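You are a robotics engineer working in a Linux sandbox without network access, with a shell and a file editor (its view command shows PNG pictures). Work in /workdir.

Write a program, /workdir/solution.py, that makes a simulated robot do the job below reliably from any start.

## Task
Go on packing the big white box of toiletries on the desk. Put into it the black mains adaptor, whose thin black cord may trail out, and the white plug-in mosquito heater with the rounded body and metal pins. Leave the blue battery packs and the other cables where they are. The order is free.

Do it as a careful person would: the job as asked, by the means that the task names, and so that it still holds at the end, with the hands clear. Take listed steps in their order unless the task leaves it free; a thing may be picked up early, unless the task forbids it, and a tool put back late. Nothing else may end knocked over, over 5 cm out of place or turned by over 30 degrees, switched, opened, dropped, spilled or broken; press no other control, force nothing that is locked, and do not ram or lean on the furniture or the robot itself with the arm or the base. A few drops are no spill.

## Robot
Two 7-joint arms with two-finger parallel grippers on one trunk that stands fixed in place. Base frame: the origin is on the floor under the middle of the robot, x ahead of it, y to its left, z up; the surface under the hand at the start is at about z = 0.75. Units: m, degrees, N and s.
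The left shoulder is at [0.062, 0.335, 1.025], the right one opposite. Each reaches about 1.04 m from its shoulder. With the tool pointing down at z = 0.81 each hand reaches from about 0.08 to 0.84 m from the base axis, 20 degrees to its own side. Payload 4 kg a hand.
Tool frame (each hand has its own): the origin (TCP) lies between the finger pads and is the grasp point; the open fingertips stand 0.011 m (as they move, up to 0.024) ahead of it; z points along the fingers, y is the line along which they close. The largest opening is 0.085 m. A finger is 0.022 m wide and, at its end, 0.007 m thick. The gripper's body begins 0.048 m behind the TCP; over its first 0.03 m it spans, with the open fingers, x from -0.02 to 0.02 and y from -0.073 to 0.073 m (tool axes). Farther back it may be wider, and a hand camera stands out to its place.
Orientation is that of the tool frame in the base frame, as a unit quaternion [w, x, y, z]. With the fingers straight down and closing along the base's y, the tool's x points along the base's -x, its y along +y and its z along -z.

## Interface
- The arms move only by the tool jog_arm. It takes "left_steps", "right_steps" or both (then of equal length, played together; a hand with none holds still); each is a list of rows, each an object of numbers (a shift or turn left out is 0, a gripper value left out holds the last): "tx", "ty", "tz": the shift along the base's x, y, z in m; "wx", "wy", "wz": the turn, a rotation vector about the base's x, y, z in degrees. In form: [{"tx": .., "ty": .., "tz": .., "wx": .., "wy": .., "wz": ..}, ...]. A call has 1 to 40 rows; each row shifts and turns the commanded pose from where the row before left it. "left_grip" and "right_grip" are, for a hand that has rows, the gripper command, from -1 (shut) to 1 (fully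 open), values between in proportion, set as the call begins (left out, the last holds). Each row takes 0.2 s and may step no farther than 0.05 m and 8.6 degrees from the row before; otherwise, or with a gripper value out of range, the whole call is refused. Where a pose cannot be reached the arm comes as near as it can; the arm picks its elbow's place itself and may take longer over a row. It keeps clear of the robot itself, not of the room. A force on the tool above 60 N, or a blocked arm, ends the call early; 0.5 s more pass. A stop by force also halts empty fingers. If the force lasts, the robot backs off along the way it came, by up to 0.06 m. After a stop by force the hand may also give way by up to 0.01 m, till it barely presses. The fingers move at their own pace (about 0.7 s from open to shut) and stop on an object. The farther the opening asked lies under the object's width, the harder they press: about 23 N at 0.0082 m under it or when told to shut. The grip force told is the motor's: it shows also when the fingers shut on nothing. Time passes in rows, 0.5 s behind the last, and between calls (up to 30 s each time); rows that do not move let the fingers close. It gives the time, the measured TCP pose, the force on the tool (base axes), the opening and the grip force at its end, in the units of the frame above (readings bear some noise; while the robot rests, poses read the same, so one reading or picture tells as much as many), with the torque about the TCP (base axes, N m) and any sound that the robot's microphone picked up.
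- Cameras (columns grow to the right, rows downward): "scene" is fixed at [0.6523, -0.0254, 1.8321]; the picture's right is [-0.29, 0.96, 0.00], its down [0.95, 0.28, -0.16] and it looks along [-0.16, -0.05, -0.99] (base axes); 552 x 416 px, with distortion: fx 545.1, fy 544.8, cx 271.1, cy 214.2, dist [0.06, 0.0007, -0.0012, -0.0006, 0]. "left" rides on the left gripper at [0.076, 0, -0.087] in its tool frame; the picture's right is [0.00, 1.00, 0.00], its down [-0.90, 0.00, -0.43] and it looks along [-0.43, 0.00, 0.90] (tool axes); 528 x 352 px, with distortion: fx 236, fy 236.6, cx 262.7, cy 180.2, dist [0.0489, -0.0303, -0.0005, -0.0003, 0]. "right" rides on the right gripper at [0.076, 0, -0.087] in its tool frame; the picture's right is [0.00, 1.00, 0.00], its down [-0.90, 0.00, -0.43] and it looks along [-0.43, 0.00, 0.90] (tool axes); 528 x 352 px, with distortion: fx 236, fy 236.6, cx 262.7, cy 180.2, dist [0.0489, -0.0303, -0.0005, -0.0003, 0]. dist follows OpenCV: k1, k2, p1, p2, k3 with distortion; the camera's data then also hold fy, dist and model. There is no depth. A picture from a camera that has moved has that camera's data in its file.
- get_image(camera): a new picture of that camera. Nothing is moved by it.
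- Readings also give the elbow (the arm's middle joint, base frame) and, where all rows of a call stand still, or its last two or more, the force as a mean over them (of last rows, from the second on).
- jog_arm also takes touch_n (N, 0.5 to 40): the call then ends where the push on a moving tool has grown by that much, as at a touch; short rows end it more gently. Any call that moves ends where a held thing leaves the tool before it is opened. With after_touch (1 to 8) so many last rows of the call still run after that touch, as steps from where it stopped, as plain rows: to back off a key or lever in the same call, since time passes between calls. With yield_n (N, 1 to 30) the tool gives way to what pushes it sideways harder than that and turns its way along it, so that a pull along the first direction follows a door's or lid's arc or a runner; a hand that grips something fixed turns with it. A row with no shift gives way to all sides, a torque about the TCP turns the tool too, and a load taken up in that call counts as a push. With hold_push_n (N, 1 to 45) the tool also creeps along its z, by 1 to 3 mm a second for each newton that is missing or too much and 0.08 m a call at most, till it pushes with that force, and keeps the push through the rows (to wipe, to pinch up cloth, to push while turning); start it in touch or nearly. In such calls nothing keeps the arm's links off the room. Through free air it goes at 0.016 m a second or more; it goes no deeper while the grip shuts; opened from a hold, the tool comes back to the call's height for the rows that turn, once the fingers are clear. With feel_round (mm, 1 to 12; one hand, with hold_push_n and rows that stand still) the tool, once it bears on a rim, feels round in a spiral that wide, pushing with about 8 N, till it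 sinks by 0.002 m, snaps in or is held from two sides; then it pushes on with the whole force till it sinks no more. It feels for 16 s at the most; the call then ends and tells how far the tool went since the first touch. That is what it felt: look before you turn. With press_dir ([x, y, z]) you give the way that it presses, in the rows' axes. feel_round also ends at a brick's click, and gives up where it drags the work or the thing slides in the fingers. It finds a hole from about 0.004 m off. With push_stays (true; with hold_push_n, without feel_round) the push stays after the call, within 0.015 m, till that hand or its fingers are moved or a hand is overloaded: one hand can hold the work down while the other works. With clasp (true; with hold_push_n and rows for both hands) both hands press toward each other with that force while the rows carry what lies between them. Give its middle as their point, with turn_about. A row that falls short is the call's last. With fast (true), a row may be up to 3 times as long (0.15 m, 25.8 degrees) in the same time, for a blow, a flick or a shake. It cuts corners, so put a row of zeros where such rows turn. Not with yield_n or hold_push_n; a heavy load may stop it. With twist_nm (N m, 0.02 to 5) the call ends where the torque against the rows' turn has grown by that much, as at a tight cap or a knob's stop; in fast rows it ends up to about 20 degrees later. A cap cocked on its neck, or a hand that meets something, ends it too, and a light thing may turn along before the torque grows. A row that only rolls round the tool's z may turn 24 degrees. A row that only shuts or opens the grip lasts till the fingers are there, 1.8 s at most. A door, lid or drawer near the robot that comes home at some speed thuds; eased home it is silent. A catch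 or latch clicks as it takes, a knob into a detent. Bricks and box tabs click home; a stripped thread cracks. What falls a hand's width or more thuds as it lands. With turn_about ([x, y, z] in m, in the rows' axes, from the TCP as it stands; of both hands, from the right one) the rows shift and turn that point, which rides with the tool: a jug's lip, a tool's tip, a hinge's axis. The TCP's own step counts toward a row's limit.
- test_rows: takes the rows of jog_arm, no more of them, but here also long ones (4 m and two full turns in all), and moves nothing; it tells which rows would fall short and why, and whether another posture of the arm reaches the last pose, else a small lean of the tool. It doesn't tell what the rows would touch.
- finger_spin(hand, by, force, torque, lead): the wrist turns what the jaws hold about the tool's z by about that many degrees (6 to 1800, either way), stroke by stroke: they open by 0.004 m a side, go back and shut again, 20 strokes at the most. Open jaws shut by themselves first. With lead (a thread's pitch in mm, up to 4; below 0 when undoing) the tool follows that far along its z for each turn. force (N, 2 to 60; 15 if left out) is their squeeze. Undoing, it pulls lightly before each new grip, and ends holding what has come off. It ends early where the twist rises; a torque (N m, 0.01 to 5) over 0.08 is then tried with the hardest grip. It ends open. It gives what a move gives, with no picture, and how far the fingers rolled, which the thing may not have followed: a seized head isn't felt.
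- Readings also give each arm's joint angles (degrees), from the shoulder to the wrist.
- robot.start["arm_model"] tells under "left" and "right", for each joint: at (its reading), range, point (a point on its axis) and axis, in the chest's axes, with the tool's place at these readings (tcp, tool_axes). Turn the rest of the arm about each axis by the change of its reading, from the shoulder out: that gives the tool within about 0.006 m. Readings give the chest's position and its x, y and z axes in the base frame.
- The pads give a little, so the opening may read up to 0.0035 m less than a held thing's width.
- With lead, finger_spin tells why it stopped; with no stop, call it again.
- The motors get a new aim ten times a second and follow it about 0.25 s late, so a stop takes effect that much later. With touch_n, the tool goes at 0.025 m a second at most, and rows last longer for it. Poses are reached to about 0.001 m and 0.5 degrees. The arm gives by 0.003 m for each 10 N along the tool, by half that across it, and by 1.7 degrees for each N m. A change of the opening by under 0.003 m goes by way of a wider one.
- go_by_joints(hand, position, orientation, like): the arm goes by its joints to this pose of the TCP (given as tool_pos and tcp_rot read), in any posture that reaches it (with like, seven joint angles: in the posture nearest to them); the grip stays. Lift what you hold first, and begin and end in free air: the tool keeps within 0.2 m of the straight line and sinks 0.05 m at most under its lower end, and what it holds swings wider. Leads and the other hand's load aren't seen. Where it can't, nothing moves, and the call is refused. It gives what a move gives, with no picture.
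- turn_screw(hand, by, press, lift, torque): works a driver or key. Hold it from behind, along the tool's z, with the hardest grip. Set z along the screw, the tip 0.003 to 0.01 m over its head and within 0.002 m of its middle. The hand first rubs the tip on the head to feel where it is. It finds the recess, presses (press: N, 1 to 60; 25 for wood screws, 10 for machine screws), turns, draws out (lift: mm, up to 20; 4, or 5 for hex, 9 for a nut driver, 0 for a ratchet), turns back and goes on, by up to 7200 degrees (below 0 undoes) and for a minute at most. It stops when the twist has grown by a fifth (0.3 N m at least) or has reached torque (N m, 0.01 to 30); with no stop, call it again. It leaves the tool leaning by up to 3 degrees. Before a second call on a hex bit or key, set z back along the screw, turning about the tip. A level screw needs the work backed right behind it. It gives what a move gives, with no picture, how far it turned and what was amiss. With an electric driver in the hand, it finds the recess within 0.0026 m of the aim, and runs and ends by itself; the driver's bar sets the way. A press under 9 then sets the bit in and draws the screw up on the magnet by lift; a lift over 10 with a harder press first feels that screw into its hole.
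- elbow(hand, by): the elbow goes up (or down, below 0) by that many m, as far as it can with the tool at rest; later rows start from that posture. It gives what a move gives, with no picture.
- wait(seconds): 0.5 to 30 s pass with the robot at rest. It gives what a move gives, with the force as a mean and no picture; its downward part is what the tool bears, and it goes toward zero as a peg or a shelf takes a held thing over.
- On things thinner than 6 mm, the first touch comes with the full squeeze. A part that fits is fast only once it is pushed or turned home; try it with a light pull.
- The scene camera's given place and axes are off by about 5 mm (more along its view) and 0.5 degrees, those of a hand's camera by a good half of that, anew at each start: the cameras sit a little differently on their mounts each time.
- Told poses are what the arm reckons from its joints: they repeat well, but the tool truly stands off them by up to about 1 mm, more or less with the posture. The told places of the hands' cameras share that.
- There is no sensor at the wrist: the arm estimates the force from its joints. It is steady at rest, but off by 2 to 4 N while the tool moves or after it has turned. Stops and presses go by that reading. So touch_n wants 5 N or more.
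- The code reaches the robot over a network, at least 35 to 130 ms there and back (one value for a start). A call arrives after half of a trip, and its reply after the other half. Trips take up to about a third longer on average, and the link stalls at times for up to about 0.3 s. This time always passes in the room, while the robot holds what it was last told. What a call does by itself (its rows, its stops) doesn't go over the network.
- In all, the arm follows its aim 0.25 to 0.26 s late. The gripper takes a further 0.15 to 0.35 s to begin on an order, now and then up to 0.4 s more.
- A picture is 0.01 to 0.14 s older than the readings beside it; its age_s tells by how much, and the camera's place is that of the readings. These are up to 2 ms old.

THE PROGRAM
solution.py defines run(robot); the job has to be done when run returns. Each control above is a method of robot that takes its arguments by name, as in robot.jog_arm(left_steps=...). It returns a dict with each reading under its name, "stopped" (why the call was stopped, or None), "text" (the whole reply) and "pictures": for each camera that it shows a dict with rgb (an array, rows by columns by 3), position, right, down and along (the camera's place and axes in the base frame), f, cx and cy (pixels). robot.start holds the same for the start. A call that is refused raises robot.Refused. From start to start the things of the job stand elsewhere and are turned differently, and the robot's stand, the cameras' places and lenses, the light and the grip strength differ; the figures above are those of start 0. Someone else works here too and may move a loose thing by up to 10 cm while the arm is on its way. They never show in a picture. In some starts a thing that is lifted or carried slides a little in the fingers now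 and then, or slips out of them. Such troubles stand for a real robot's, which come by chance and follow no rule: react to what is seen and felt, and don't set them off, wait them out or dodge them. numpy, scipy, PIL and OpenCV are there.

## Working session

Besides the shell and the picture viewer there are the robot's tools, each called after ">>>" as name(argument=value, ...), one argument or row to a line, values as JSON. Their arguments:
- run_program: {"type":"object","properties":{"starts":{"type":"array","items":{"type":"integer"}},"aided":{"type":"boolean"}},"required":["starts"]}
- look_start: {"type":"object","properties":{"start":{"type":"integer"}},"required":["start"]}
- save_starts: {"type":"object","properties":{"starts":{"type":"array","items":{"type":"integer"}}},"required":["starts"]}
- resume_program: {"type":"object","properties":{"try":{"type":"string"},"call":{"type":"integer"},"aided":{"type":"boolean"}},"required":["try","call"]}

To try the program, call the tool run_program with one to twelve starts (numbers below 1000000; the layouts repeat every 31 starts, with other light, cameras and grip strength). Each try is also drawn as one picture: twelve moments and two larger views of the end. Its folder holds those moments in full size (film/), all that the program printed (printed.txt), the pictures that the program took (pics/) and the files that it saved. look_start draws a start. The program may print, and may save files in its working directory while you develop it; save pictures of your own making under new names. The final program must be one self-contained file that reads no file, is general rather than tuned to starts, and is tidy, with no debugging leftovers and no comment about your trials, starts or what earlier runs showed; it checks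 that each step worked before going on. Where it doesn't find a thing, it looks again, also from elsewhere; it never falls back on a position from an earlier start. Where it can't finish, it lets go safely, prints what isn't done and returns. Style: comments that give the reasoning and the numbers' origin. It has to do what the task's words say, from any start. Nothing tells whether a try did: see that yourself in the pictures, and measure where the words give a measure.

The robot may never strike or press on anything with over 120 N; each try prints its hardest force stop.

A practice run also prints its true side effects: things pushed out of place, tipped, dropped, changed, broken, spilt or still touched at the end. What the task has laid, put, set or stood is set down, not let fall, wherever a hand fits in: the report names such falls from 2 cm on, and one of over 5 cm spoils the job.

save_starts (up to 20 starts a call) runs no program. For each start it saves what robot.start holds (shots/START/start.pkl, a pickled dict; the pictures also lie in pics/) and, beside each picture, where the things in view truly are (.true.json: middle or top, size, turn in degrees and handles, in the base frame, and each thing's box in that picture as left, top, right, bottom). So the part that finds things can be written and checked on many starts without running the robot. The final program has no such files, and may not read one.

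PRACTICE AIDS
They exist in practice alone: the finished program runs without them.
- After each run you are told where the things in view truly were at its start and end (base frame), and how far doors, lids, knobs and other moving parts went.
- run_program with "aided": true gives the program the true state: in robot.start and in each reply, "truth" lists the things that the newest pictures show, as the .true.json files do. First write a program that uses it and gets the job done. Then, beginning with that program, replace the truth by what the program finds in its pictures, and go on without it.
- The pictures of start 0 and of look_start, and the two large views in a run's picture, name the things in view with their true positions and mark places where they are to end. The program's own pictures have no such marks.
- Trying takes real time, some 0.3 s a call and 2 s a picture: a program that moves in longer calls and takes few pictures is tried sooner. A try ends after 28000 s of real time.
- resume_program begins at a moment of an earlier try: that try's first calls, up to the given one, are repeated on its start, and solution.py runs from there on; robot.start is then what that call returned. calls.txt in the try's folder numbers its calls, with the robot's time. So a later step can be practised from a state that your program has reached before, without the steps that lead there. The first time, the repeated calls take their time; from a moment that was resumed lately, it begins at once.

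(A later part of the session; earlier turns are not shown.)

```bash
cd /workdir && cat src/3_contents.py src/4_plan.py; cat dev/log_tail.py; cat build.sh
```

```text
# ---------------------------------------------------------------- what lies in the box

CELL = 0.003
CELLS = grid(BOX_HALF - WALL, CELL)        # the box's floor, in the box's frame

# Maps over CELLS.
#   height    above the box's floor
#   restless  0 to 1: the soft pouch, and whatever moved between the pictures
#   loose     0 to 1: bottles, caps and the comb, which roll or slide; the cartons are white
Contents = namedtuple("Contents", "height restless loose")


def smoothest(cost, slope=0.15, jump=0.8):
    """The best layer for each cell of a cost volume, preferring that of its neighbours
    (semi-global matching). This carries heights from the edges over plain white card."""
    total = np.zeros_like(cost)
    for axis, way in product((0, 1), (1, -1)):
        path = None
        for line, result in zip(np.moveaxis(cost, axis, 0)[::way], np.moveaxis(total, axis, 0)[::way]):
            if path is None:
                path = line
            else:
                least = path.min(-1, keepdims=True)
                come = np.minimum(path, least + jump)
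                come[:, 1:] = np.minimum(come[:, 1:], path[:, :-1] + slope)
                come[:, :-1] = np.minimum(come[:, :-1], path[:, 1:] + slope)
                path = line + come - least
            result += path
    return total.argmin(-1)


def mean_of_seen(views, box, points, images):
    """Each view's image at points in the box, which views see them, and their mean."""
    seen, values = map(np.array, zip(*(view.read(points, image) for view, image in zip(views, images))))
    seen &= np.array([box_distance(box, view.at_rim_height(points)) < -0.005 for view in views])
    return values, seen, (values * seen).sum(0) / np.maximum(seen.sum(0), 1)


def map_contents(views, box):
    """There is no depth, so each cell takes the height at which the views agree about it."""
    xy = out_of(box, grid(np.abs(CELLS[0, 0]), CELL / 2))
    levels = np.arange(-0.002, 0.075, 0.002, dtype=np.float32)
    # Only fine detail is compared: the hand's shadow wanders from picture to picture.
    details = [np.tanh((blur(view.light, 0.7) - blur(view.light, 3)) / 0.06) for view in views]
    costs = []
    for level in levels:
        values, seen, mean = mean_of_seen(views, box, at_height(xy, FLOOR_Z + level), details)
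        spread = (np.abs(values - mean) * seen).sum(0) / np.maximum(seen.sum(0) - 1, 1)
        # What fewer than two views see costs 0.3, about as much as plain card with its grain.
        costs.append((blur(spread, 1.3) + 0.03) / (blur(seen.sum(0) >= 2, 1.3) + 0.1))
    costs = np.dstack(costs)
    chosen = smoothest(costs + 1.2 * levels)    # where nothing tells, the lower height is the likelier
    height = cv2.medianBlur(np.maximum(levels[chosen], 0), 5)
    height = cv2.morphologyEx(height, cv2.MORPH_OPEN, disc(0.007, CELL / 2))    # narrower peaks are mismatches
    misfit = blur(np.take_along_axis(costs, chosen[..., None], -1)[..., 0], 4)

    points = at_height(xy, FLOOR_Z + height)
    lilac, yellow, light = (mean_of_seen(views, box, points, [getattr(view, name) for view in views])[2]
                            for name in ("lilac", "yellow", "light"))
    lilac, yellow, light = (m - np.median(m) for m in (lilac, yellow, light))
    loose = np.maximum(ramp(light, -0.45, -0.75), ramp(yellow, 0.15, 0.30))
    loose = cv2.morphologyEx(loose, cv2.MORPH_OPEN, np.ones((7, 7)))    # not the dark gaps between cartons
    pouch = ramp(blur(np.clip(lilac, -0.02, 0.05) * (1 - loose), 4), 0.012, 0.024)
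    restless = np.maximum(pouch, ramp(misfit, 0.38, 0.50))
    return Contents(*(m[::2, ::2].astype(np.float32) for m in (height, restless, loose)))


def measure_box(views, guess):
    """The box as one hand's camera sees it. The rim's known size tells by how much that camera
    sits off its told height; the views are put right by that."""
    error = np.median([fit_box(view, guess, 0.012)[1] for view in views])
    for view in views:
        view.eye[2] += error
    xy, yaw, score = zip(*(fit_box(view, guess, 0.009)[0] for view in views))
    return Box(np.median(xy, axis=0), np.median(yaw), min(score))


def dark_body_at(view, box, place):
    """Whether the picture shows, about that place, a black patch too wide for a comb or a bottle."""
    xy = out_of(box, place.xy + grid((0.05, 0.05), 0.002))
    seen, light = view.read(at_height(xy, FLOOR_Z + place.height + 0.025), view.light)
    card = np.percentile(view.read(at_height(out_of(box, CELLS), FLOOR_Z + 0.02), view.light)[1], 75)
    dark = (seen & (light < card - 0.6)).astype(np.uint8)
    return cv2.erode(dark, disc(0.016, 0.002), borderValue=0).any()


def heap_grew(before, after, kind, where=True):
    """Whether the box holds a new patch as wide and high as a good part of the thing."""
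    rise = cv2.morphologyEx(after.height - before.height, cv2.MORPH_OPEN, disc(0.007, CELL))
    new = (rise > 0.012) & (after.restless < 0.5) & where
    x0, x1, half = kind.lies[0].body[0]
    return new.sum() * CELL ** 2 > 0.35 * (x1 - x0) * 2 * half


def stirred(before, after, box):
    """Whether anything in the box has moved between two pictures from the same place. The grain
    changes the light by under 0.12; a carton's edge that shifts by 0.002 changes some 4 cm2."""
    points = at_height(out_of(box, CELLS), FLOOR_Z + 0.02)
    seen, change = after.read(points, blur(after.light - before.light, 1.3))
    return (seen & (np.abs(change - np.median(change)) > 0.12)).sum() * CELL ** 2 > 0.0003


# ---------------------------------------------------------------- choosing a grip and a place

Pose = namedtuple("Pose", "position yaw pitch")

# How a hand holds a thing. The pitch stays from the desk to the box, so the thing stays level.
#   turn     the hand's yaw less the thing's
#   offset   the TCP in the thing's frame, from the middle of its underside
#   aside    how far the open hand is moved along the closing line, away from the box
Grip = namedtuple("Grip", "hand turn pitch offset aside opening cost")
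Place = namedtuple("Place", "xy yaw height cost")    # in the box's frame
Plan = namedtuple("Plan", "cost grip place")

RELEASE = 0.012     # the fingers open by just this much in the box
CLEARANCE = 0.007   # from the walls: the cameras sit up to 0.004 off, the arm 0.001 to 0.002


def width_of(lie):
    return 2 * lie.body[0][2]


def own_yaw(hand, yaw):
    """The yaw as that arm gets to it. From the start, the last joint lets each hand turn by
    300 degrees toward its own side and hardly at all toward the other."""
    return wrap(yaw - 150 * SIDE[hand]) + 150 * SIDE[hand]


def strain(hand, position, yaw, pitch):
    """0 for a pose well within reach, 1 and more for one beyond it."""
    wrist = position - WRIST * tool_axes(yaw, pitch)[:, 2]
    distance = np.linalg.norm(wrist - SHOULDER * [1, SIDE[hand], 1], axis=-1)
    twist = abs(own_yaw(hand, yaw) - 150 * SIDE[hand])
    return np.maximum(np.maximum(distance - REACH[1], REACH[0] - distance) / 0.04 + 1, max(twist / 30 - 4, 0))


def raised(pose, z):
    return pose._replace(position=at_height(pose.position[:2], z))


def hand_points(opening, yaw, pitch):
    return block_points(hand_blocks(opening) + CAMERA_BLOCKS, 0.008) @ tool_axes(yaw, pitch).T


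def wall_clearance(box, pose, opening):
    """How far the hand, outside the box, stays from its walls."""
    points = pose.position + hand_points(opening, pose.yaw, pose.pitch)
    return np.maximum(box_distance(box, points[:, :2]), points[:, 2] - RIM_Z - 0.003).min()


def grasp_pose(thing, grip):
    xy = out_of(thing, grip.offset[:2] + [0, grip.aside])
    return Pose(at_height(xy, DESK_Z + grip.offset[2]), thing.yaw + grip.turn, grip.pitch)


def release_pose(box, place, grip):
    yaw = box.yaw + place.yaw
    xy = out_of(box, place.xy) + turn2(yaw) @ grip.offset[:2]
    return Pose(at_height(xy, FLOOR_Z + place.height + grip.offset[2]), yaw + grip.turn, grip.pitch)


def fit_grip(thing, box, hand, turn, pitch):
    """That way of gripping the thing where it lies, or None if it is out of reach or the box
    is in the way."""
    width, axes = width_of(thing.lie), tool_axes(turn, pitch)
    tip = tip_ahead(width)
    # The fingers' lowest corner stays 0.005 above the desk, or takes the top 0.025 of a tall thing.
    z = max(0.005, thing.lie.height - 0.025) - tip * axes[2, 2] + 0.011 * abs(axes[2, 0])
    offset = np.array([thing.lie.grip_x - (tip - 0.008) * axes[0, 2], 0, z])
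    # Each finger gets 0.012 of play. Near the box the play on its side is given up to 0.006,
    # first by a narrower opening and then by moving the hand aside.
    for cost, (play, aside) in enumerate(((0.012, 0), (0.008, 0), (0.012, 0.006), (0.012, -0.006),
                                          (0.017, 0.011), (0.017, -0.011))):
        grip = Grip(hand, turn, pitch, offset, aside, min(width + 2 * play, FULL_OPENING), 0)
        pose = grasp_pose(thing, grip)
        effort = max(strain(hand, *pose), strain(hand, *raised(pose, CARRY_Z)))
        if effort < 1 and wall_clearance(box, pose, grip.opening) > CLEARANCE:
            return grip._replace(cost=0.1 * cost + 0.5 * effort + abs(pitch - CAMERA_TILT) / 40)
    return None


def highest(image, footprint):
    return cv2.dilate(image, footprint.astype(np.uint8), borderType=cv2.BORDER_REPLICATE)


def rest_map(contents, thing, yaw):
    """For the thing over each cell: the height at which it lands, and what speaks against it.
    A cost of 1 stands for about 0.005 of settling after it is let go."""
    lie, local = thing.lie, grid((0.066, 0.066), CELL) @ turn2(yaw)
    body, whole = part_distance(lie.body[:1], local), part_distance(lie.body + lie.extras, local)
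    # Necks and pins are some 0.006 higher than the underside.
    height = np.maximum(highest(contents.height, body < -0.002), highest(contents.height, whole < 0.003) - 0.006)
    # It stays put if something bears it beyond its middle in every direction. The map draws
    # things up to two cells too wide, which is taken off here.
    solid = cv2.erode(contents.height, disc(2 * CELL, CELL))
    borne = np.min([highest(solid, (body < -0.002) & (local @ turn2(way)[:, 0] > 0.005))
                    for way in range(0, 360, 45)], axis=0)
    cost = (height - borne) / 0.005 + height / 0.05 + 8 * ramp(height, 0.035, 0.05)    # no high piles
    cost += 4 * correlate(contents.loose, whole < 0.004)
    for reach, weight in ((0.0, 4.0), (0.012, 2.0), (0.03, 1.0)):    # restless things come nearer
        cost += weight * highest(contents.restless, body < reach)
    near_restless = blur(contents.restless, 0.035 / CELL)
    cost += 3 * near_restless
    if thing.kind is ADAPTOR:    # the cord's loop comes down some 0.09 behind it
        index = ((CELLS - CELLS[0, 0] + 0.09 * turn2(yaw)[:, 0]) / CELL).astype(np.float32)
        cost += 4 * cv2.remap(near_restless, index[..., 1], index[..., 0], cv2.INTER_NEAREST)
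    return height, (cost + highest(cost, np.ones((3, 3)))) / 2    # the aim is good to about a cell


def best_place(contents, box, thing, grip, rests, shun=()):
    """Where that grip sets the thing down best, or None. rests: rest_map's results by yaw."""
    lie, best = thing.lie, None
    outline = np.array([(x, y * half, 0) for x0, x1, half in lie.body + lie.extras for x in (x0, x1) for y in (-1, 1)])
    for yaw, (height, cost) in rests.items():
        spin = Rotation.from_euler("z", yaw, degrees=True).as_matrix()
        tcp = spin @ grip.offset
        hand = tcp + hand_points(width_of(lie) + RELEASE, yaw + grip.turn, grip.pitch)
        # All that goes under the rim needs room within the walls, even if it lands 0.015 lower.
        points = np.vstack([outline @ spin.T, hand[np.argsort(hand[:, 2])]])
        last = np.searchsorted(points[:, 2], RIM_Z - FLOOR_Z + 0.015 - height) - 1
        farthest = np.maximum(CELLS + np.maximum.accumulate(points[:, :2])[last],
                              -CELLS - np.minimum.accumulate(points[:, :2])[last])
        room = (BOX_HALF - WALL - farthest).min(-1)
        effort = strain(grip.hand, at_height(out_of(box, CELLS + tcp[:2]), CARRY_Z),
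                        box.yaw + yaw + grip.turn, grip.pitch)
        allowed = (room > CLEARANCE) & (effort < 1)
        for place in shun:
            allowed &= np.linalg.norm(CELLS - place.xy, axis=-1) > 0.03
        allowed[1::2] = allowed[:, 1::2] = False
        if not allowed.any():
            continue

        # The fingers are not to land before the thing does, nor to open against anything.
        low = hand[hand[:, 2] < 0.05]
        index = np.argwhere(allowed)[:, None] + np.round(low[:, :2] / CELL).astype(int)
        under = tuple(np.moveaxis(np.clip(index, 0, np.subtract(height.shape, 1)), -1, 0))
        overlap = (contents.height[under] - low[:, 2]).max(1) - height[allowed]
        total = (cost + 0.5 * effort + ramp(room, 0.02, CLEARANCE))[allowed]
        total += np.maximum(overlap + 0.002, 0) / 0.004 + 2 * contents.restless[under][:, low[:, 2] < 0.025].max(1)
        # A small turn keeps the cord from winding round the hand.
        swing = own_yaw(grip.hand, box.yaw + yaw + grip.turn) - own_yaw(grip.hand, thing.yaw + grip.turn)
        total += abs(swing) / (120 if thing.kind is ADAPTOR else 400)
        i = np.argmin(total)
        if best is None or total[i] < best.cost:
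            best = Place(CELLS[allowed][i], yaw, float(height[allowed][i]), float(total[i]))
    return best


def rest_maps(contents, thing):
    return {yaw: rest_map(contents, thing, yaw) for yaw in range(0, 360, 15)}


def possible_grips(thing, box):
    grips = (fit_grip(thing, box, *way) for way in product(SIDE, (0, 180), (10, 25, 40)))
    return [grip for grip in grips if grip is not None]


def ranked_plans(contents, box, thing):
    """The ways to pack the thing, the best first."""
    rests = rest_maps(contents, thing)
    pairs = [(grip, best_place(contents, box, thing, grip, rests)) for grip in possible_grips(thing, box)]
    return sorted((Plan(grip.cost + place.cost, grip, place) for grip, place in pairs if place), key=lambda p: p.cost)


def with_thing(contents, thing, place, margin):
    """The contents as they will be with the thing set down, and a margin round it."""
    covered = part_distance(thing.lie.body + thing.lie.extras, into(place, CELLS)) < margin
    return contents._replace(height=np.where(covered, np.float32(place.height + thing.lie.height), contents.height))


def plans_leaving_room(contents, box, thing, later):
    """The box has few good places. If another thing is to follow, whichever of the two gains
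    more by it has the first choice."""
    plans = ranked_plans(contents, box, thing)
    theirs = ranked_plans(contents, box, later) if plans and later else []
    if not theirs:
        return plans
    left_over = ranked_plans(with_thing(contents, thing, plans[0].place, 0.006), box, later)
    if left_over and left_over[0].cost < theirs[0].cost + 0.5:
        return plans
    modest = ranked_plans(with_thing(contents, later, theirs[0].place, 0.012), box, thing)
    if modest and (not left_over or modest[0].cost + theirs[0].cost < plans[0].cost + left_over[0].cost):
        return modest + plans
    return plans




# ======== dev logging
import pickle as _pk, sys as _sys, time as _time
_LOG = []
_TXT = []
_print = print
def _say(*a): _TXT.append(' '.join(str(x) for x in a))
def print(*a): _say(*a); _print(*a)
_look = Arms.look
def _caller(n=2):
    f = _sys._getframe(n); names = []
    while f and len(names) < 3:
        if f.f_code.co_name not in ('<listcomp>', '<genexpr>', '<lambda>', '_w'): names.append(f.f_code.co_name)
        f = f.f_back
    return '<'.join(names)
def _l(self, camera):
    v = _look(self, camera)
    _LOG.append(dict(tag=_caller(), cam=camera, pic=v.picture, state={k: x for k, x in self.readings.items() if k not in ('pictures', 'truth', 'text', 'arm_model')}))
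    _say('   pic', len(_LOG) - 1, camera, _caller())
    return v
Arms.look = _l
_jog = Arms.jog
def _j(self, rows, **o):
    t0 = self.readings['time_s']; hand = next(iter(rows))
    s = _jog(self, rows, **o); r = self.readings; p = self.pose(hand)
    _say('   %6.1f %s %-38s %s y%.0f p%.0f w%.4f g%.0f F%s %s' % (r['time_s'], hand[0] + '+ '[len(rows) < 2] + '%2d' % max(map(len, rows.values())), _caller(), p.position.round(4), p.yaw, p.pitch, r[hand + '_width'], r[hand + '_grip_force'], r[hand + '_force'], (r['stopped'] or '')[:60]))
    return s
Arms.jog = _j
def _fmt(x):
    if isinstance(x, Thing): return 'Thing(%s L%d %s %.0f s=%.2f)' % (x.kind.name, x.kind.lies.index(x.lie), x.xy.round(4), x.yaw, x.score)
    if isinstance(x, Box): return 'Box(%s %.1f s=%.2f)' % (np.round(x.xy, 4), x.yaw, x.score)
    if isinstance(x, Grip): return 'Grip(%s t%d p%d aside %.3f open %.3f c=%.2f)' % (x.hand, x.turn, x.pitch, x.aside, x.opening, x.cost)
    if isinstance(x, Place): return 'Place(%s %d h=%.3f c=%.2f)' % (x.xy.round(3), x.yaw, x.height, x.cost)
    if isinstance(x, Plan): return 'Plan(%.2f %s %s)' % (x.cost, _fmt(x.grip), _fmt(x.place))
    if isinstance(x, Contents): return 'Contents'
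    if isinstance(x, (list, tuple)): return '[' + ', '.join(_fmt(y) for y in x[:2]) + ']'
    return str(x)
_EV = []
def _wrap(f, name, keep=False):
    def _w(*a, **k):
        r = f(*a, **k); _say(' *', name, _fmt(r))
        if keep: _EV.append((name, len(_LOG), _plain(r)))
        return r
    return _w
def _plain(x):
    if isinstance(x, Thing): return dict(kind=x.kind.name, lie=x.kind.lies.index(x.lie), xy=x.xy, yaw=x.yaw, score=x.score)
    if isinstance(x, Plan): return [x.cost, _plain(x.grip), _plain(x.place)]
    if hasattr(x, '_asdict'): return dict(x._asdict())
    if isinstance(x, (list, tuple)): return [_plain(y) for y in x]
    return x
for _n in ('guess_thing', 'find_thing', 'measure_box', 'map_contents', 'ranked_plans', 'heap_grew', 'dark_body_at', 'stirred'):
    globals()[_n] = _wrap(globals()[_n], _n, True)
for _n in ('choose', 'put_in', 'pick_up', 'see_again'):
    setattr(Packer, _n, _wrap(getattr(Packer, _n), _n, True))
Arms.can_follow = _wrap(Arms.can_follow, 'can_follow')
_adopt = Packer.adopt_box
def _a(self, box, *a):
    r = _adopt(self, box, *a); _say(' * box', _fmt(box), r); _EV.append(('box', len(_LOG), _plain(self.box))); return r
Packer.adopt_box = _a
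_rest = Packer.comes_to_rest
def _r(self):
    t = self.arms.readings['time_s']; r = _rest(self); _print('rest', r, 'after %.0f s' % (self.arms.readings['time_s'] - t), 'dark', [e[2] for e in _EV if e[0] == 'dark_body_at']); return r
Packer.comes_to_rest = _r
_run = run
def run(robot):
    try: _run(robot)
    finally:
        open('log.txt', 'w').write('\n'.join(_TXT) + '\n'); _pk.dump(_LOG, open('log.pkl', 'wb')); _pk.dump(_EV, open('events.pkl', 'wb'))
#!/bin/bash
cd /workdir; cat src/[1-6]_*.py > solution.py; [ "$1" = dev ] && cat dev/log_tail.py >> solution.py; [ -n "$2" ] && cat $2 >> solution.py; python3 -c "import ast;ast.parse(open('solution.py').read())" && wc -l solution.py
```

```bash
cd /workdir && ls runs | tail -30; cat runs/018_start403/printed.txt; grep -v "pic \|ranked" runs/018_start403/log.txt | cut -c1-170 | head -120; ls runs/018_start403
```

```text
012_start4003
012_start50004
012_start60005
012_start70006
012_start80007
012_start900008
013_start12
013_start14
013_start18
013_start2
013_start29
013_start31
013_start36
013_start5
014_start29
015_start31
016_start31
017_start29
018_start403
018_start405
018_start408
018_start415
018_start416
018_start417
018_start421
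018_start425
018_start426
018_start428
018_start429
018_start432
The mosquito heater lies in the box.
The mains adaptor lies in the box.
rest True after 3 s dark [np.True_]
 * box Box([ 0.725  -0.1245] 79.6 s=0.65) True
 * guess_thing Thing(mosquito heater L0 [0.532 0.168] 270 s=0.64)
      5.2 l+19 travel<look_from_above<find_on_desk    [0.5096 0.1908 0.9601] y135 p25 w0.0851 g0 F[2.9, 3.9, -6.4] 
 * box Box([ 0.725  -0.1245] 73.7 s=0.00) False
 * box Box([ 0.7195 -0.121 ] 81.7 s=0.78) True
 * find_thing Thing(mosquito heater L0 [0.533 0.17 ] -90 s=0.87)
      9.2 r+11 travel<look_from_above<inspect_box     [ 0.6724 -0.1839  0.968 ] y-180 p25 w0.0851 g0 F[0.1, -4.6, -2.7] 
 * box Box([ 0.7145 -0.117 ] 82.0 s=0.93) True
     10.7 r  3 travel<look_from_above<inspect_box     [ 0.713  -0.117   0.9684] y-180 p25 w0.0851 g0 F[-0.2, -5.2, -3.7] 
     11.9 r  3 travel<look_from_above<inspect_box     [ 0.6617 -0.0574  0.9701] y-180 p25 w0.0851 g0 F[2.1, -5.0, -3.7] 
     13.2 r  3 travel<look_from_above<inspect_box     [ 0.6628 -0.1168  0.9687] y-180 p25 w0.0851 g0 F[-0.2, -5.0, -2.0] 
 * measure_box Box([ 0.7112 -0.116 ] 82.6 s=0.85)
 * box Box([ 0.7112 -0.116 ] 82.6 s=0.85) True
 * map_contents Contents
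 * guess_thing Thing(mains adaptor L0 [ 0.516 -0.136] 210 s=0.73)
 * can_follow True
 * choose Plan(2.32 Grip(right t0 p25 aside 0.000 open 0.074 c=0.00) Place([ 0.03  -0.057] 105 h=0.000 c=2.32))
     19.9 r 13 travel<go_down_to<pick_up              [0.5327 0.1652 0.9396] y-90 p25 w0.0741 g0 F[0.0, -1.2, -1.1] 
 * box Box([ 0.7112 -0.116 ] 76.7 s=0.00) False
 * box Box([ 0.7088 -0.1115] 84.7 s=0.77) True
 * see_again Thing(mosquito heater L0 [0.526 0.17 ] -90 s=0.81)
     26.1 r 26 sink<go_down_to<pick_up                [0.5269 0.1646 0.8243] y-90 p25 w0.0743 g0 F[1.3, 0.2, 1.5] 
 * see_again Thing(mosquito heater L0 [0.527 0.17 ] -90 s=0.72)
     29.1 r 11 sink<go_down_to<pick_up                [0.5273 0.1648 0.7788] y-90 p25 w0.0743 g0 F[-0.7, -1.5, -1.2] 
     30.8 r  1 set_opening<pick_up<try_packing        [0.5274 0.1647 0.7791] y-90 p25 w0.0508 g41 F[-0.9, -0.8, -0.6] 
     33.0 r  8 rise<pick_up<try_packing               [0.5272 0.1646 0.9403] y-90 p25 w0.0508 g41 F[-1.0, -1.6, -1.4] 
 * pick_up [Thing(mosquito heater L0 [0.527 0.17 ] -90 s=0.72), Plan(2.32 Grip(right t0 p25 aside 0.000 open 0.074 c=0.00) Place([ 0.03  -0.057] 105 h=0.000 c=2.32))]
     36.0 r 12 travel<put_in<try_packing              [ 0.7657 -0.0936  0.9397] y-172 p25 w0.0508 g41 F[0.2, -1.4, -5.1] 
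 * box Box([ 0.6958 -0.1105] 88.1 s=0.29) False
 * box Box([ 0.7027 -0.105 ] 77.7 s=0.16) False
 * box Box([ 0.674 -0.084] 91.8 s=0.46) True
     38.0 r  3 travel<put_in<try_packing              [ 0.7242 -0.0529  0.9401] y-163 p25 w0.0508 g41 F[-0.4, -3.0, -3.8] 
 * box Box([ 0.665  -0.0995] 91.4 s=0.67) True
     45.5 r 34 sink<land<put_in                       [ 0.7166 -0.0708  0.7933] y-164 p25 w0.0508 g41 F[1.5, 0.9, 0.4] 
     48.0 r  9 sink<land<put_in                       [ 0.716  -0.0689  0.7822] y-164 p25 w0.0508 g41 F[-2.4, -0.2, 0.7] stopped in row 9 (right hand): the force on the t
     49.4 r  1 set_opening<let_go<put_in              [ 0.7159 -0.0694  0.7821] y-164 p25 w0.0637 g0 F[-1.0, -1.2, -0.1] 
     51.5 r  8 rise<let_go<put_in                     [ 0.7163 -0.0699  0.9403] y-164 p25 w0.0633 g0 F[-0.3, 0.0, -0.8] 
 * put_in Place([ 0.03  -0.057] 105 h=0.000 c=2.29)
     53.3 r  5 travel<look_from_above<inspect_box     [ 0.6125 -0.1595  0.9688] y-180 p25 w0.0851 g0 F[-0.4, -1.4, 0.4] 
 * box Box([ 0.6505 -0.0955] 97.3 s=0.49) True
     54.6 r  3 travel<look_from_above<inspect_box     [ 0.6482 -0.0946  0.9688] y-180 p25 w0.0851 g0 F[-0.3, -1.3, -1.1] 
     55.9 r  3 travel<look_from_above<inspect_box     [ 0.5985 -0.0352  0.969 ] y-180 p25 w0.0851 g0 F[-1.2, 1.4, 0.2] 
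     57.2 r  3 travel<look_from_above<inspect_box     [ 0.598  -0.0962  0.9688] y-180 p25 w0.0851 g0 F[0.1, -0.1, -0.3] 
 * measure_box Box([ 0.6458 -0.0975] 100.8 s=0.88)
 * box Box([ 0.6458 -0.0975] 100.8 s=0.88) True
 * map_contents Contents
 * heap_grew True
The mosquito heater lies in the box.
 * guess_thing Thing(mains adaptor L0 [ 0.508 -0.136] 60 s=0.49)
     61.1 r  7 travel<look_from_above<find_on_desk    [ 0.4855 -0.1581  0.9596] y-135 p25 w0.0851 g0 F[-0.9, 0.1, -0.8] 
 * box Box([ 0.6443 -0.099 ] 101.0 s=0.77) True
 * find_thing Thing(mains adaptor L0 [ 0.491 -0.135] 30 s=0.74)
     68.5 l+15 travel<choose<pick_up                  [ 0.4917 -0.1216  0.9391] y210 p40 w0.0764 g0 F[2.6, 2.5, -7.0] 
 * can_follow True
 * choose Plan(1.63 Grip(left t180 p40 aside 0.011 open 0.076 c=0.78) Place([-0.06  -0.039] 255 h=0.020 c=0.85))
 * box Box([ 0.6478 -0.1   ] 101.0 s=0.76) True
 * see_again Thing(mains adaptor L0 [ 0.496 -0.136] 30 s=0.72)
     74.7 l 26 sink<go_down_to<pick_up                [ 0.4978 -0.1219  0.8248] y210 p40 w0.0764 g0 F[0.2, 1.4, 1.3] 
 * see_again Thing(mains adaptor L0 [ 0.495 -0.136] 32 s=0.55)
     77.7 l 11 sink<go_down_to<pick_up                [ 0.4971 -0.1223  0.7805] y212 p40 w0.0764 g1 F[2.3, 1.7, 4.9] 
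     79.5 l  1 set_opening<pick_up<try_packing        [ 0.4961 -0.1224  0.7794] y212 p40 w0.0432 g42 F[1.4, 0.1, 3.3] 
     81.9 l  8 rise<pick_up<try_packing               [ 0.4958 -0.1222  0.9402] y212 p40 w0.0432 g41 F[1.2, -0.5, -0.7] 
 * pick_up [Thing(mains adaptor L0 [ 0.495 -0.136] 32 s=0.55), Plan(1.63 Grip(left t180 p40 aside 0.011 open 0.076 c=0.78) Place([-0.06  -0.039] 255 h=0.020 c=0.85))]
     83.6 l  6 travel<put_in<try_packing              [ 0.7062 -0.1522  0.9396] y176 p40 w0.0432 g42 F[0.5, 2.8, -0.8] 
 * box Box([ 0.6458 -0.1085] 103.6 s=0.97) True
     90.0 l 28 sink<land<put_in                       [ 0.7062 -0.1583  0.8147] y179 p40 w0.0432 g41 F[0.5, -1.4, 0.5] 
     92.2 l 19 sink<land<put_in                       [ 0.7057 -0.1577  0.8075] y179 p40 w0.0432 g41 F[-0.3, -0.4, 0.2] stopped in row 8 (left hand): the force on the too
     93.4 l  1 set_opening<let_go<put_in              [ 0.7057 -0.1577  0.8075] y179 p40 w0.0552 g0 F[-1.5, 0.7, 0.3] 
     95.3 l  7 rise<let_go<put_in                     [ 0.7054 -0.1573  0.9398] y179 p40 w0.0552 g0 F[2.0, 0.1, -0.4] 
 * put_in Place([-0.06  -0.039] 255 h=0.020 c=0.85)
     99.5 l 17 travel<park<try_packing                [0.3804 0.4394 1.0999] y130 p35 w0.0552 g0 F[2.4, 1.3, 1.2] 
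 * box Box([ 0.6313 -0.098 ] 108.9 s=0.79) True
 * dark_body_at True
The mains adaptor lies in the box.
 * stirred False
calls.txt
events.pkl
film
film.png
log.pkl
log.txt
pics
printed.txt
solution.py
```

```bash
cd /workdir && cat dev/showlog.py; cut -c1-170 runs/018_start421/log.txt | grep -v "ranked" | head -60
```

```text
import pickle,sys,cv2,numpy as np
L=pickle.load(open(sys.argv[1]+'/log.pkl','rb'))
idx=[int(i) for i in sys.argv[4:]] or range(len(L))
cols=int(sys.argv[2]); sc=float(sys.argv[3])
ims=[]
for i in idx:
    e=L[i]; im=e['pic']['rgb'][...,::-1]
    f=sc*352/im.shape[0]; im=cv2.resize(im,None,fx=f,fy=f,interpolation=cv2.INTER_CUBIC if f>1 else cv2.INTER_AREA)
    t=np.zeros((int(round(352*sc)),int(round(528*sc)),3),np.uint8); t[:im.shape[0],:im.shape[1]]=im[:t.shape[0]]
    cv2.putText(t,f"{i} {e['cam']} {e['tag']}",(3,14),0,0.5,(0,0,255),1); ims.append(t)
while len(ims)%cols: ims.append(ims[0]*0)
cv2.imwrite('/workdir/dev/a.png',np.vstack([np.hstack(ims[i:i+cols]) for i in range(0,len(ims),cols)]))
 * box Box([ 0.724 -0.053] 83.4 s=0.72) True
 * guess_thing Thing(mosquito heater L0 [0.532 0.224] 270 s=0.62)
      5.1 l+19 travel<look_from_above<find_on_desk    [0.5089 0.2478 0.9589] y135 p25 w0.0851 g0 F[5.6, -1.6, 0.9] 
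   pic 0 left look_from_above<find_on_desk<try_packing
 * box Box([ 0.724 -0.053] 77.5 s=0.00) False
   pic 1 scene check_box<find_on_desk<try_packing
 * box Box([ 0.724 -0.053] 83.4 s=0.69) True
 * find_thing Thing(mosquito heater L0 [0.528 0.223] -90 s=0.87)
      9.0 l  8 travel<look_from_above<inspect_box     [0.6719 0.0072 0.9681] y180 p25 w0.0851 g0 F[6.8, -2.8, -0.4] 
   pic 2 left look_from_above<inspect_box<try_packing
 * box Box([ 0.721 -0.061] 83.2 s=0.85) True
     10.5 l  3 travel<look_from_above<inspect_box     [ 0.7196 -0.0608  0.9696] y180 p25 w0.0851 g0 F[7.3, -3.4, 0.1] 
   pic 3 left look_from_above<inspect_box<try_packing
     11.8 l  3 travel<look_from_above<inspect_box     [ 0.6685 -0.1216  0.9688] y180 p25 w0.0851 g0 F[6.4, -2.9, -0.5] 
   pic 4 left look_from_above<inspect_box<try_packing
     13.8 l  3 travel<look_from_above<inspect_box     [ 0.6691 -0.0618  0.969 ] y180 p25 w0.0851 g0 F[6.9, -2.2, -0.2] 
   pic 5 left look_from_above<inspect_box<try_packing
 * measure_box Box([ 0.7212 -0.06  ] 83.4 s=0.86)
 * box Box([ 0.7212 -0.06  ] 83.4 s=0.86) True
 * map_contents Contents
 * guess_thing Thing(mains adaptor L0 [ 0.516 -0.08 ] 30 s=0.72)
     22.7 r+17 travel<choose<pick_up                  [0.5282 0.2207 0.9405] y-90 p10 w0.0742 g0 F[-1.6, -0.2, -2.1] 
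 * can_follow True
 * choose Plan(1.63 Grip(right t0 p10 aside 0.000 open 0.074 c=0.87) Place([-0.036  0.009] 105 h=0.002 c=0.76))
   pic 6 right go_down_to<pick_up<try_packing
 * box Box([ 0.7212 -0.06  ] 77.5 s=0.00) False
   pic 7 scene check_box<go_down_to<pick_up
 * box Box([ 0.7238 -0.0535] 83.4 s=0.69) True
 * see_again Thing(mosquito heater L0 [0.526 0.22 ] -90 s=0.75)
     28.7 r 25 sink<go_down_to<pick_up                [0.5266 0.2168 0.8221] y-90 p10 w0.0739 g0 F[2.3, 0.9, 0.4] 
   pic 8 right go_down_to<pick_up<try_packing
 * find_thing Thing(mosquito heater L0 [0.528 0.214] 88 s=0.46)
 * see_again Thing(mosquito heater L0 [0.528 0.214] 88 s=0.46)
Setback with the mosquito heater: the mosquito heater is not where it was seen.
 * guess_thing Thing(mosquito heater L0 [0.532 0.224] 270 s=0.62)
     31.7 r  7 rise<travel<look_from_above            [0.5252 0.2174 0.9401] y-90 p10 w0.0739 g0 F[0.6, 1.3, 1.6] 
     35.9 l+16 travel<look_from_above<find_on_desk    [0.5094 0.2466 0.9586] y135 p25 w0.0851 g0 F[6.0, -1.7, 0.3] 
   pic 9 left look_from_above<find_on_desk<try_packing
 * box Box([ 0.7212 -0.06  ] 77.5 s=0.00) False
   pic 10 scene check_box<find_on_desk<try_packing
 * box Box([ 0.7238 -0.053 ] 83.4 s=0.69) True
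 * find_thing Thing(mosquito heater L0 [0.528 0.223] -90 s=0.86)
 * guess_thing Thing(mains adaptor L0 [ 0.516 -0.08 ] 30 s=0.72)
     43.5 r+17 travel<choose<pick_up                  [0.5289 0.2205 0.9406] y-90 p10 w0.0742 g0 F[1.8, 1.8, 0.3] 
 * can_follow True
 * choose Plan(1.63 Grip(right t0 p10 aside 0.000 open 0.074 c=0.87) Place([-0.036  0.009] 105 h=0.002 c=0.76))
   pic 11 right go_down_to<pick_up<try_packing
 * box Box([ 0.7212 -0.06  ] 77.5 s=0.00) False
   pic 12 scene check_box<go_down_to<pick_up
 * box Box([ 0.7238 -0.0535] 83.4 s=0.69) True
 * see_again Thing(mosquito heater L0 [0.527 0.219] -88 s=0.76)
     49.7 r 25 sink<go_down_to<pick_up                [0.5275 0.2164 0.8221] y-88 p10 w0.0739 g0 F[0.5, -1.6, -1.2] 
   pic 13 right go_down_to<pick_up<try_packing
 * find_thing Thing(mosquito heater L0 [0.528 0.214] 88 s=0.47)
 * see_again Thing(mosquito heater L0 [0.528 0.214] 88 s=0.47)
Setback with the mosquito heater: the mosquito heater is not where it was seen.
 * guess_thing Thing(mosquito heater L0 [0.532 0.224] 270 s=0.62)
     52.6 r  7 rise<travel<look_from_above            [0.5272 0.2168 0.9403] y-88 p10 w0.0739 g0 F[-0.3, -0.8, 1.0] 
     56.8 l+16 travel<look_from_above<find_on_desk    [0.5087 0.2464 0.9585] y135 p25 w0.0851 g0 F[5.4, -2.1, -1.0] 
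   pic 14 left look_from_above<find_on_desk<try_packing
```

```bash
cd /workdir && grep -v "pic \|\* box\|ranked" runs/018_start428/log.txt | cut -c1-170 | grep -v stirred; grep -c stirred runs/018_start428/log.txt
```

```text
 * guess_thing Thing(mosquito heater L0 [0.528 0.212] 90 s=0.58)
      5.3 l+19 travel<look_from_above<find_on_desk    [0.5057 0.2356 0.9597] y135 p25 w0.0852 g0 F[-3.7, -2.1, -3.1] 
 * find_thing Thing(mosquito heater L0 [0.53  0.219] -90 s=0.85)
      8.1 l  7 travel<look_from_above<inspect_box     [0.6497 0.1941 0.969 ] y180 p25 w0.0852 g0 F[-3.2, -1.1, -3.3] 
      9.4 l  3 travel<look_from_above<inspect_box     [0.7027 0.1434 0.969 ] y180 p25 w0.0852 g0 F[-4.2, -1.7, -3.6] 
     10.6 l  3 travel<look_from_above<inspect_box     [0.6533 0.0846 0.9692] y180 p25 w0.0852 g0 F[-3.0, -0.7, -3.1] 
     11.8 l  3 travel<look_from_above<inspect_box     [0.6526 0.1444 0.9693] y180 p25 w0.0852 g0 F[-3.5, -2.2, -3.5] 
 * measure_box Box([0.7075 0.1378] 84.0 s=0.85)
 * map_contents Contents
 * guess_thing Thing(mains adaptor L0 [ 0.516 -0.084] 210 s=0.68)
 * can_follow True
 * choose Plan(8.89 Grip(left t180 p40 aside -0.011 open 0.084 c=0.88) Place([ 0.096 -0.051] 315 h=0.016 c=8.02))
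     18.3 l 13 travel<go_down_to<pick_up              [0.5187 0.2268 0.9399] y90 p40 w0.0852 g0 F[-1.9, -1.2, -2.7] 
 * see_again Thing(mosquito heater L0 [0.529 0.217] -90 s=0.85)
 * guess_thing Thing(mains adaptor L0 [ 0.516 -0.084] 210 s=0.68)
 * choose None
     22.1 l 12 travel<slide_clear<pick_up             [0.529  0.2169 0.9407] y174 p25 w0.0852 g0 F[-4.0, -1.2, -4.0] 
 * see_again Thing(mosquito heater L0 [0.532 0.22 ] -90 s=0.84)
     24.3 l  1 set_opening<slide_clear<pick_up        [0.5298 0.2172 0.9404] y174 p25 w0.0000 g19 F[-4.1, -1.9, -3.3] 
     30.0 l 26 sink<land<slide_clear                  [0.5281 0.2165 0.8148] y174 p25 w0.0000 g20 F[1.5, 0.0, 0.6] 
     32.5 l 13 sink<land<slide_clear                  [0.5291 0.2173 0.8041] y174 p25 w0.0000 g19 F[-0.7, -0.4, 0.0] stopped in row 10 (left hand): the force on the tool 
     34.9 l  9 slide_clear<pick_up<try_packing        [0.4916 0.2208 0.8044] y174 p25 w0.0000 g23 F[2.1, -1.9, 4.9] 
     36.8 l  7 rise<slide_clear<pick_up               [0.4897 0.2209 0.9378] y174 p25 w0.0000 g20 F[-0.7, 1.1, -1.9] 
     38.6 l  1 set_opening<slide_clear<pick_up        [0.4889 0.2205 0.9375] y174 p25 w0.0852 g0 F[-0.9, 0.1, -1.4] 
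 * find_thing Thing(mosquito heater L0 [0.494 0.223] -90 s=0.87)
 * guess_thing Thing(mains adaptor L0 [ 0.516 -0.084] 210 s=0.68)
 * can_follow False
 * can_follow True
 * choose Plan(7.11 Grip(left t180 p25 aside 0.000 open 0.074 c=0.00) Place([-0.066  0.045] 150 h=0.018 c=7.11))
     44.0 l 12 travel<go_down_to<pick_up              [0.4948 0.229  0.9397] y90 p25 w0.0740 g0 F[-0.1, -0.1, 0.4] 
 * see_again Thing(mosquito heater L0 [0.491 0.221] -90 s=0.87)
     49.9 l 25 sink<go_down_to<pick_up                [0.4912 0.2264 0.8219] y90 p25 w0.0740 g0 F[0.3, 0.9, 0.0] 
 * see_again Thing(mosquito heater L0 [0.49  0.221] -90 s=0.80)
     52.6 l 10 sink<go_down_to<pick_up                [0.4898 0.2257 0.7786] y90 p25 w0.0740 g0 F[-2.1, -0.2, 1.5] 
     54.5 l  1 set_opening<pick_up<try_packing        [0.4898 0.2257 0.7787] y90 p25 w0.0508 g33 F[-2.4, -0.3, 0.5] 
     56.8 l  8 rise<pick_up<try_packing               [0.49   0.226  0.9406] y90 p25 w0.0508 g33 F[-0.4, -0.1, -0.9] 
 * pick_up [Thing(mosquito heater L0 [0.49  0.221] -90 s=0.80), Plan(7.11 Grip(left t180 p25 aside 0.000 open 0.074 c=0.00) Place([-0.066  0.045] 150 h=0.018 c=7.11))]
     58.8 l  6 travel<put_in<try_packing              [0.6499 0.0867 0.9395] y55 p25 w0.0508 g33 F[-0.8, 0.8, 0.5] 
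     59.9 l 28 sink<land<put_in                       [0.6513 0.087  0.9397] y55 p25 w0.0508 g33 F[0.8, -0.3, -0.1] 
     70.3 l 83 sink<land<put_in                       [0.6517 0.0866 0.8533] y55 p25 w0.0508 g33 F[-0.5, 0.2, 0.1] 
     72.2 l  6 rise<travel<put_in                     [0.6515 0.0879 0.9403] y55 p25 w0.0508 g33 F[0.8, 0.6, -0.7] 
     73.6 l  4 travel<put_in<try_packing              [0.667  0.1819 0.94  ] y54 p25 w0.0508 g33 F[0.0, 0.7, -0.3] 
     80.2 l 30 sink<land<put_in                       [0.6729 0.1931 0.8246] y54 p25 w0.0508 g32 F[-0.1, 0.3, 1.2] stopped in row 30 (left hand): the force on the tool ch
     81.7 l 25 sink<land<put_in                       [0.672  0.1932 0.8242] y54 p25 w0.0508 g32 F[0.3, -0.7, 0.2] stopped in row 5 (left hand): the force on the tool cha
     83.8 l  7 rise<travel<put_in                     [0.6718 0.1934 0.9402] y54 p25 w0.0508 g32 F[0.2, -0.4, -2.0] 
     88.8 l 22 travel<put_in<try_packing              [0.7298 0.2334 0.9389] y219 p25 w0.0508 g32 F[-1.4, -2.0, -3.1] 
     95.3 l 29 sink<land<put_in                       [0.7267 0.2242 0.8072] y218 p25 w0.0508 g33 F[0.5, 0.8, 1.2] 
     97.5 l 16 sink<land<put_in                       [0.7272 0.2245 0.8007] y219 p25 w0.0508 g33 F[0.5, -0.5, 0.5] stopped in row 8 (left hand): the force on the tool ch
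     98.6 l  1 set_opening<let_go<put_in              [0.7272 0.2245 0.8005] y219 p25 w0.0636 g0 F[0.8, -0.4, -0.5] 
    100.6 l  7 rise<let_go<put_in                     [0.7262 0.2245 0.94  ] y219 p25 w0.0636 g0 F[0.9, 0.1, -2.7] 
 * put_in Place([ 0.09  -0.015] 315 h=0.014 c=10.59)
    102.3 l  6 travel<look_from_above<inspect_box     [0.6542 0.2008 0.9697] y180 p26 w0.0852 g0 F[1.0, 0.6, -1.8] 
    103.7 l  3 travel<look_from_above<inspect_box     [0.7032 0.144  0.9687] y180 p25 w0.0852 g0 F[-0.6, 0.0, -2.4] 
    105.0 l  3 travel<look_from_above<inspect_box     [0.6525 0.0844 0.9687] y180 p25 w0.0852 g0 F[-0.2, 1.1, -2.0] 
    106.2 l  3 travel<look_from_above<inspect_box     [0.6526 0.1444 0.9697] y180 p25 w0.0852 g0 F[0.7, -0.6, -1.6] 
 * measure_box Box([0.707 0.138] 84.0 s=0.85)
 * map_contents Contents
 * heap_grew True
The mosquito heater lies in the box.
 * guess_thing Thing(mains adaptor L0 [ 0.516 -0.084] 210 s=0.68)
    110.7 r+10 travel<look_from_above<find_on_desk    [ 0.4926 -0.1063  0.9586] y-135 p25 w0.0852 g0 F[1.8, -0.8, 1.1] 
 * find_thing Thing(mains adaptor L0 [ 0.515 -0.087] -150 s=0.90)
    116.0 l+14 travel<choose<pick_up                  [ 0.4957 -0.0986  0.9394] y210 p25 w0.0664 g0 F[0.0, -0.1, -1.5] 
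 * can_follow True
 * choose Plan(1.41 Grip(left t0 p25 aside 0.000 open 0.066 c=0.00) Place([-0.012 -0.027] 135 h=0.034 c=1.41))
 * see_again Thing(mains adaptor L0 [ 0.517 -0.083] -148 s=0.87)
    122.0 l 25 sink<go_down_to<pick_up                [ 0.4974 -0.0945  0.8244] y212 p25 w0.0664 g0 F[0.8, 0.2, 1.5] 
 * see_again Thing(mains adaptor L0 [ 0.517 -0.084] -148 s=0.81)
    124.9 l 11 sink<go_down_to<pick_up                [ 0.4975 -0.0963  0.779 ] y212 p25 w0.0664 g0 F[-0.9, 0.6, -0.1] 
    126.8 l  1 set_opening<pick_up<try_packing        [ 0.4974 -0.0963  0.7794] y212 p25 w0.0432 g33 F[-0.9, 0.8, -0.5] 
    128.9 l  8 rise<pick_up<try_packing               [ 0.4975 -0.0962  0.9399] y212 p25 w0.0432 g33 F[-1.7, 0.7, -3.7] 
 * pick_up [Thing(mains adaptor L0 [ 0.517 -0.084] -148 s=0.81), Plan(1.41 Grip(left t0 p25 aside 0.000 open 0.066 c=0.00) Place([-0.012 -0.027] 135 h=0.034 c=1.41))]
    131.2 l  8 travel<put_in<try_packing              [0.7154 0.1095 0.9394] y219 p25 w0.0432 g32 F[-0.4, 0.8, -2.1] 
    136.7 l 24 sink<land<put_in                       [0.7142 0.1054 0.8295] y219 p25 w0.0432 g32 F[-0.5, -1.4, 1.0] 
    138.8 l 27 sink<land<put_in                       [0.7148 0.1058 0.8234] y219 p25 w0.0432 g31 F[-0.1, 0.3, 0.3] stopped in row 8 (left hand): the force on the tool ch
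    140.0 l  1 set_opening<let_go<put_in              [0.7148 0.1058 0.8233] y219 p25 w0.0552 g0 F[-0.6, 0.5, -0.6] 
    141.9 l  7 rise<let_go<put_in                     [0.7139 0.1059 0.94  ] y219 p25 w0.0552 g0 F[-0.3, 1.2, -1.4] 
 * put_in Place([-0.012 -0.027] 135 h=0.034 c=1.41)
    145.7 l 13 travel<park<try_packing                [0.3804 0.4394 1.0986] y130 p35 w0.0552 g0 F[1.1, -0.5, -1.8] 
 * dark_body_at True
The mains adaptor lies in the box.
1
```

```bash
cd /workdir && python3 dev/showlog.py runs/018_start421 2 1.4 0 6 8 13; sed -n 1,200p runs/018_start428/calls.txt | cut -c1-220 | sed -n 40,75p
```

```text
40 73.6 s jog_arm
41 73.6 s get_image
42 80.2 s jog_arm
43 81.7 s jog_arm
44 83.8 s jog_arm
45 88.8 s jog_arm
46 88.8 s get_image
47 95.3 s jog_arm
48 97.5 s jog_arm
49 98.6 s jog_arm
50 100.6 s jog_arm
51 102.3 s jog_arm
52 102.3 s get_image
53 103.7 s jog_arm
54 103.8 s get_image
55 105.0 s jog_arm
56 105.0 s get_image
57 106.2 s jog_arm
58 106.2 s get_image
59 110.7 s jog_arm
60 110.7 s get_image
61 110.8 s get_image
62 116.0 s jog_arm
63 116.1 s test_rows
64 116.1 s get_image
65 116.2 s get_image
66 122.0 s jog_arm
67 122.0 s get_image
68 124.9 s jog_arm
69 126.8 s jog_arm
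70 128.9 s jog_arm
71 131.2 s jog_arm
72 131.3 s get_image
73 136.7 s jog_arm
74 138.8 s jog_arm
75 140.0 s jog_arm
```

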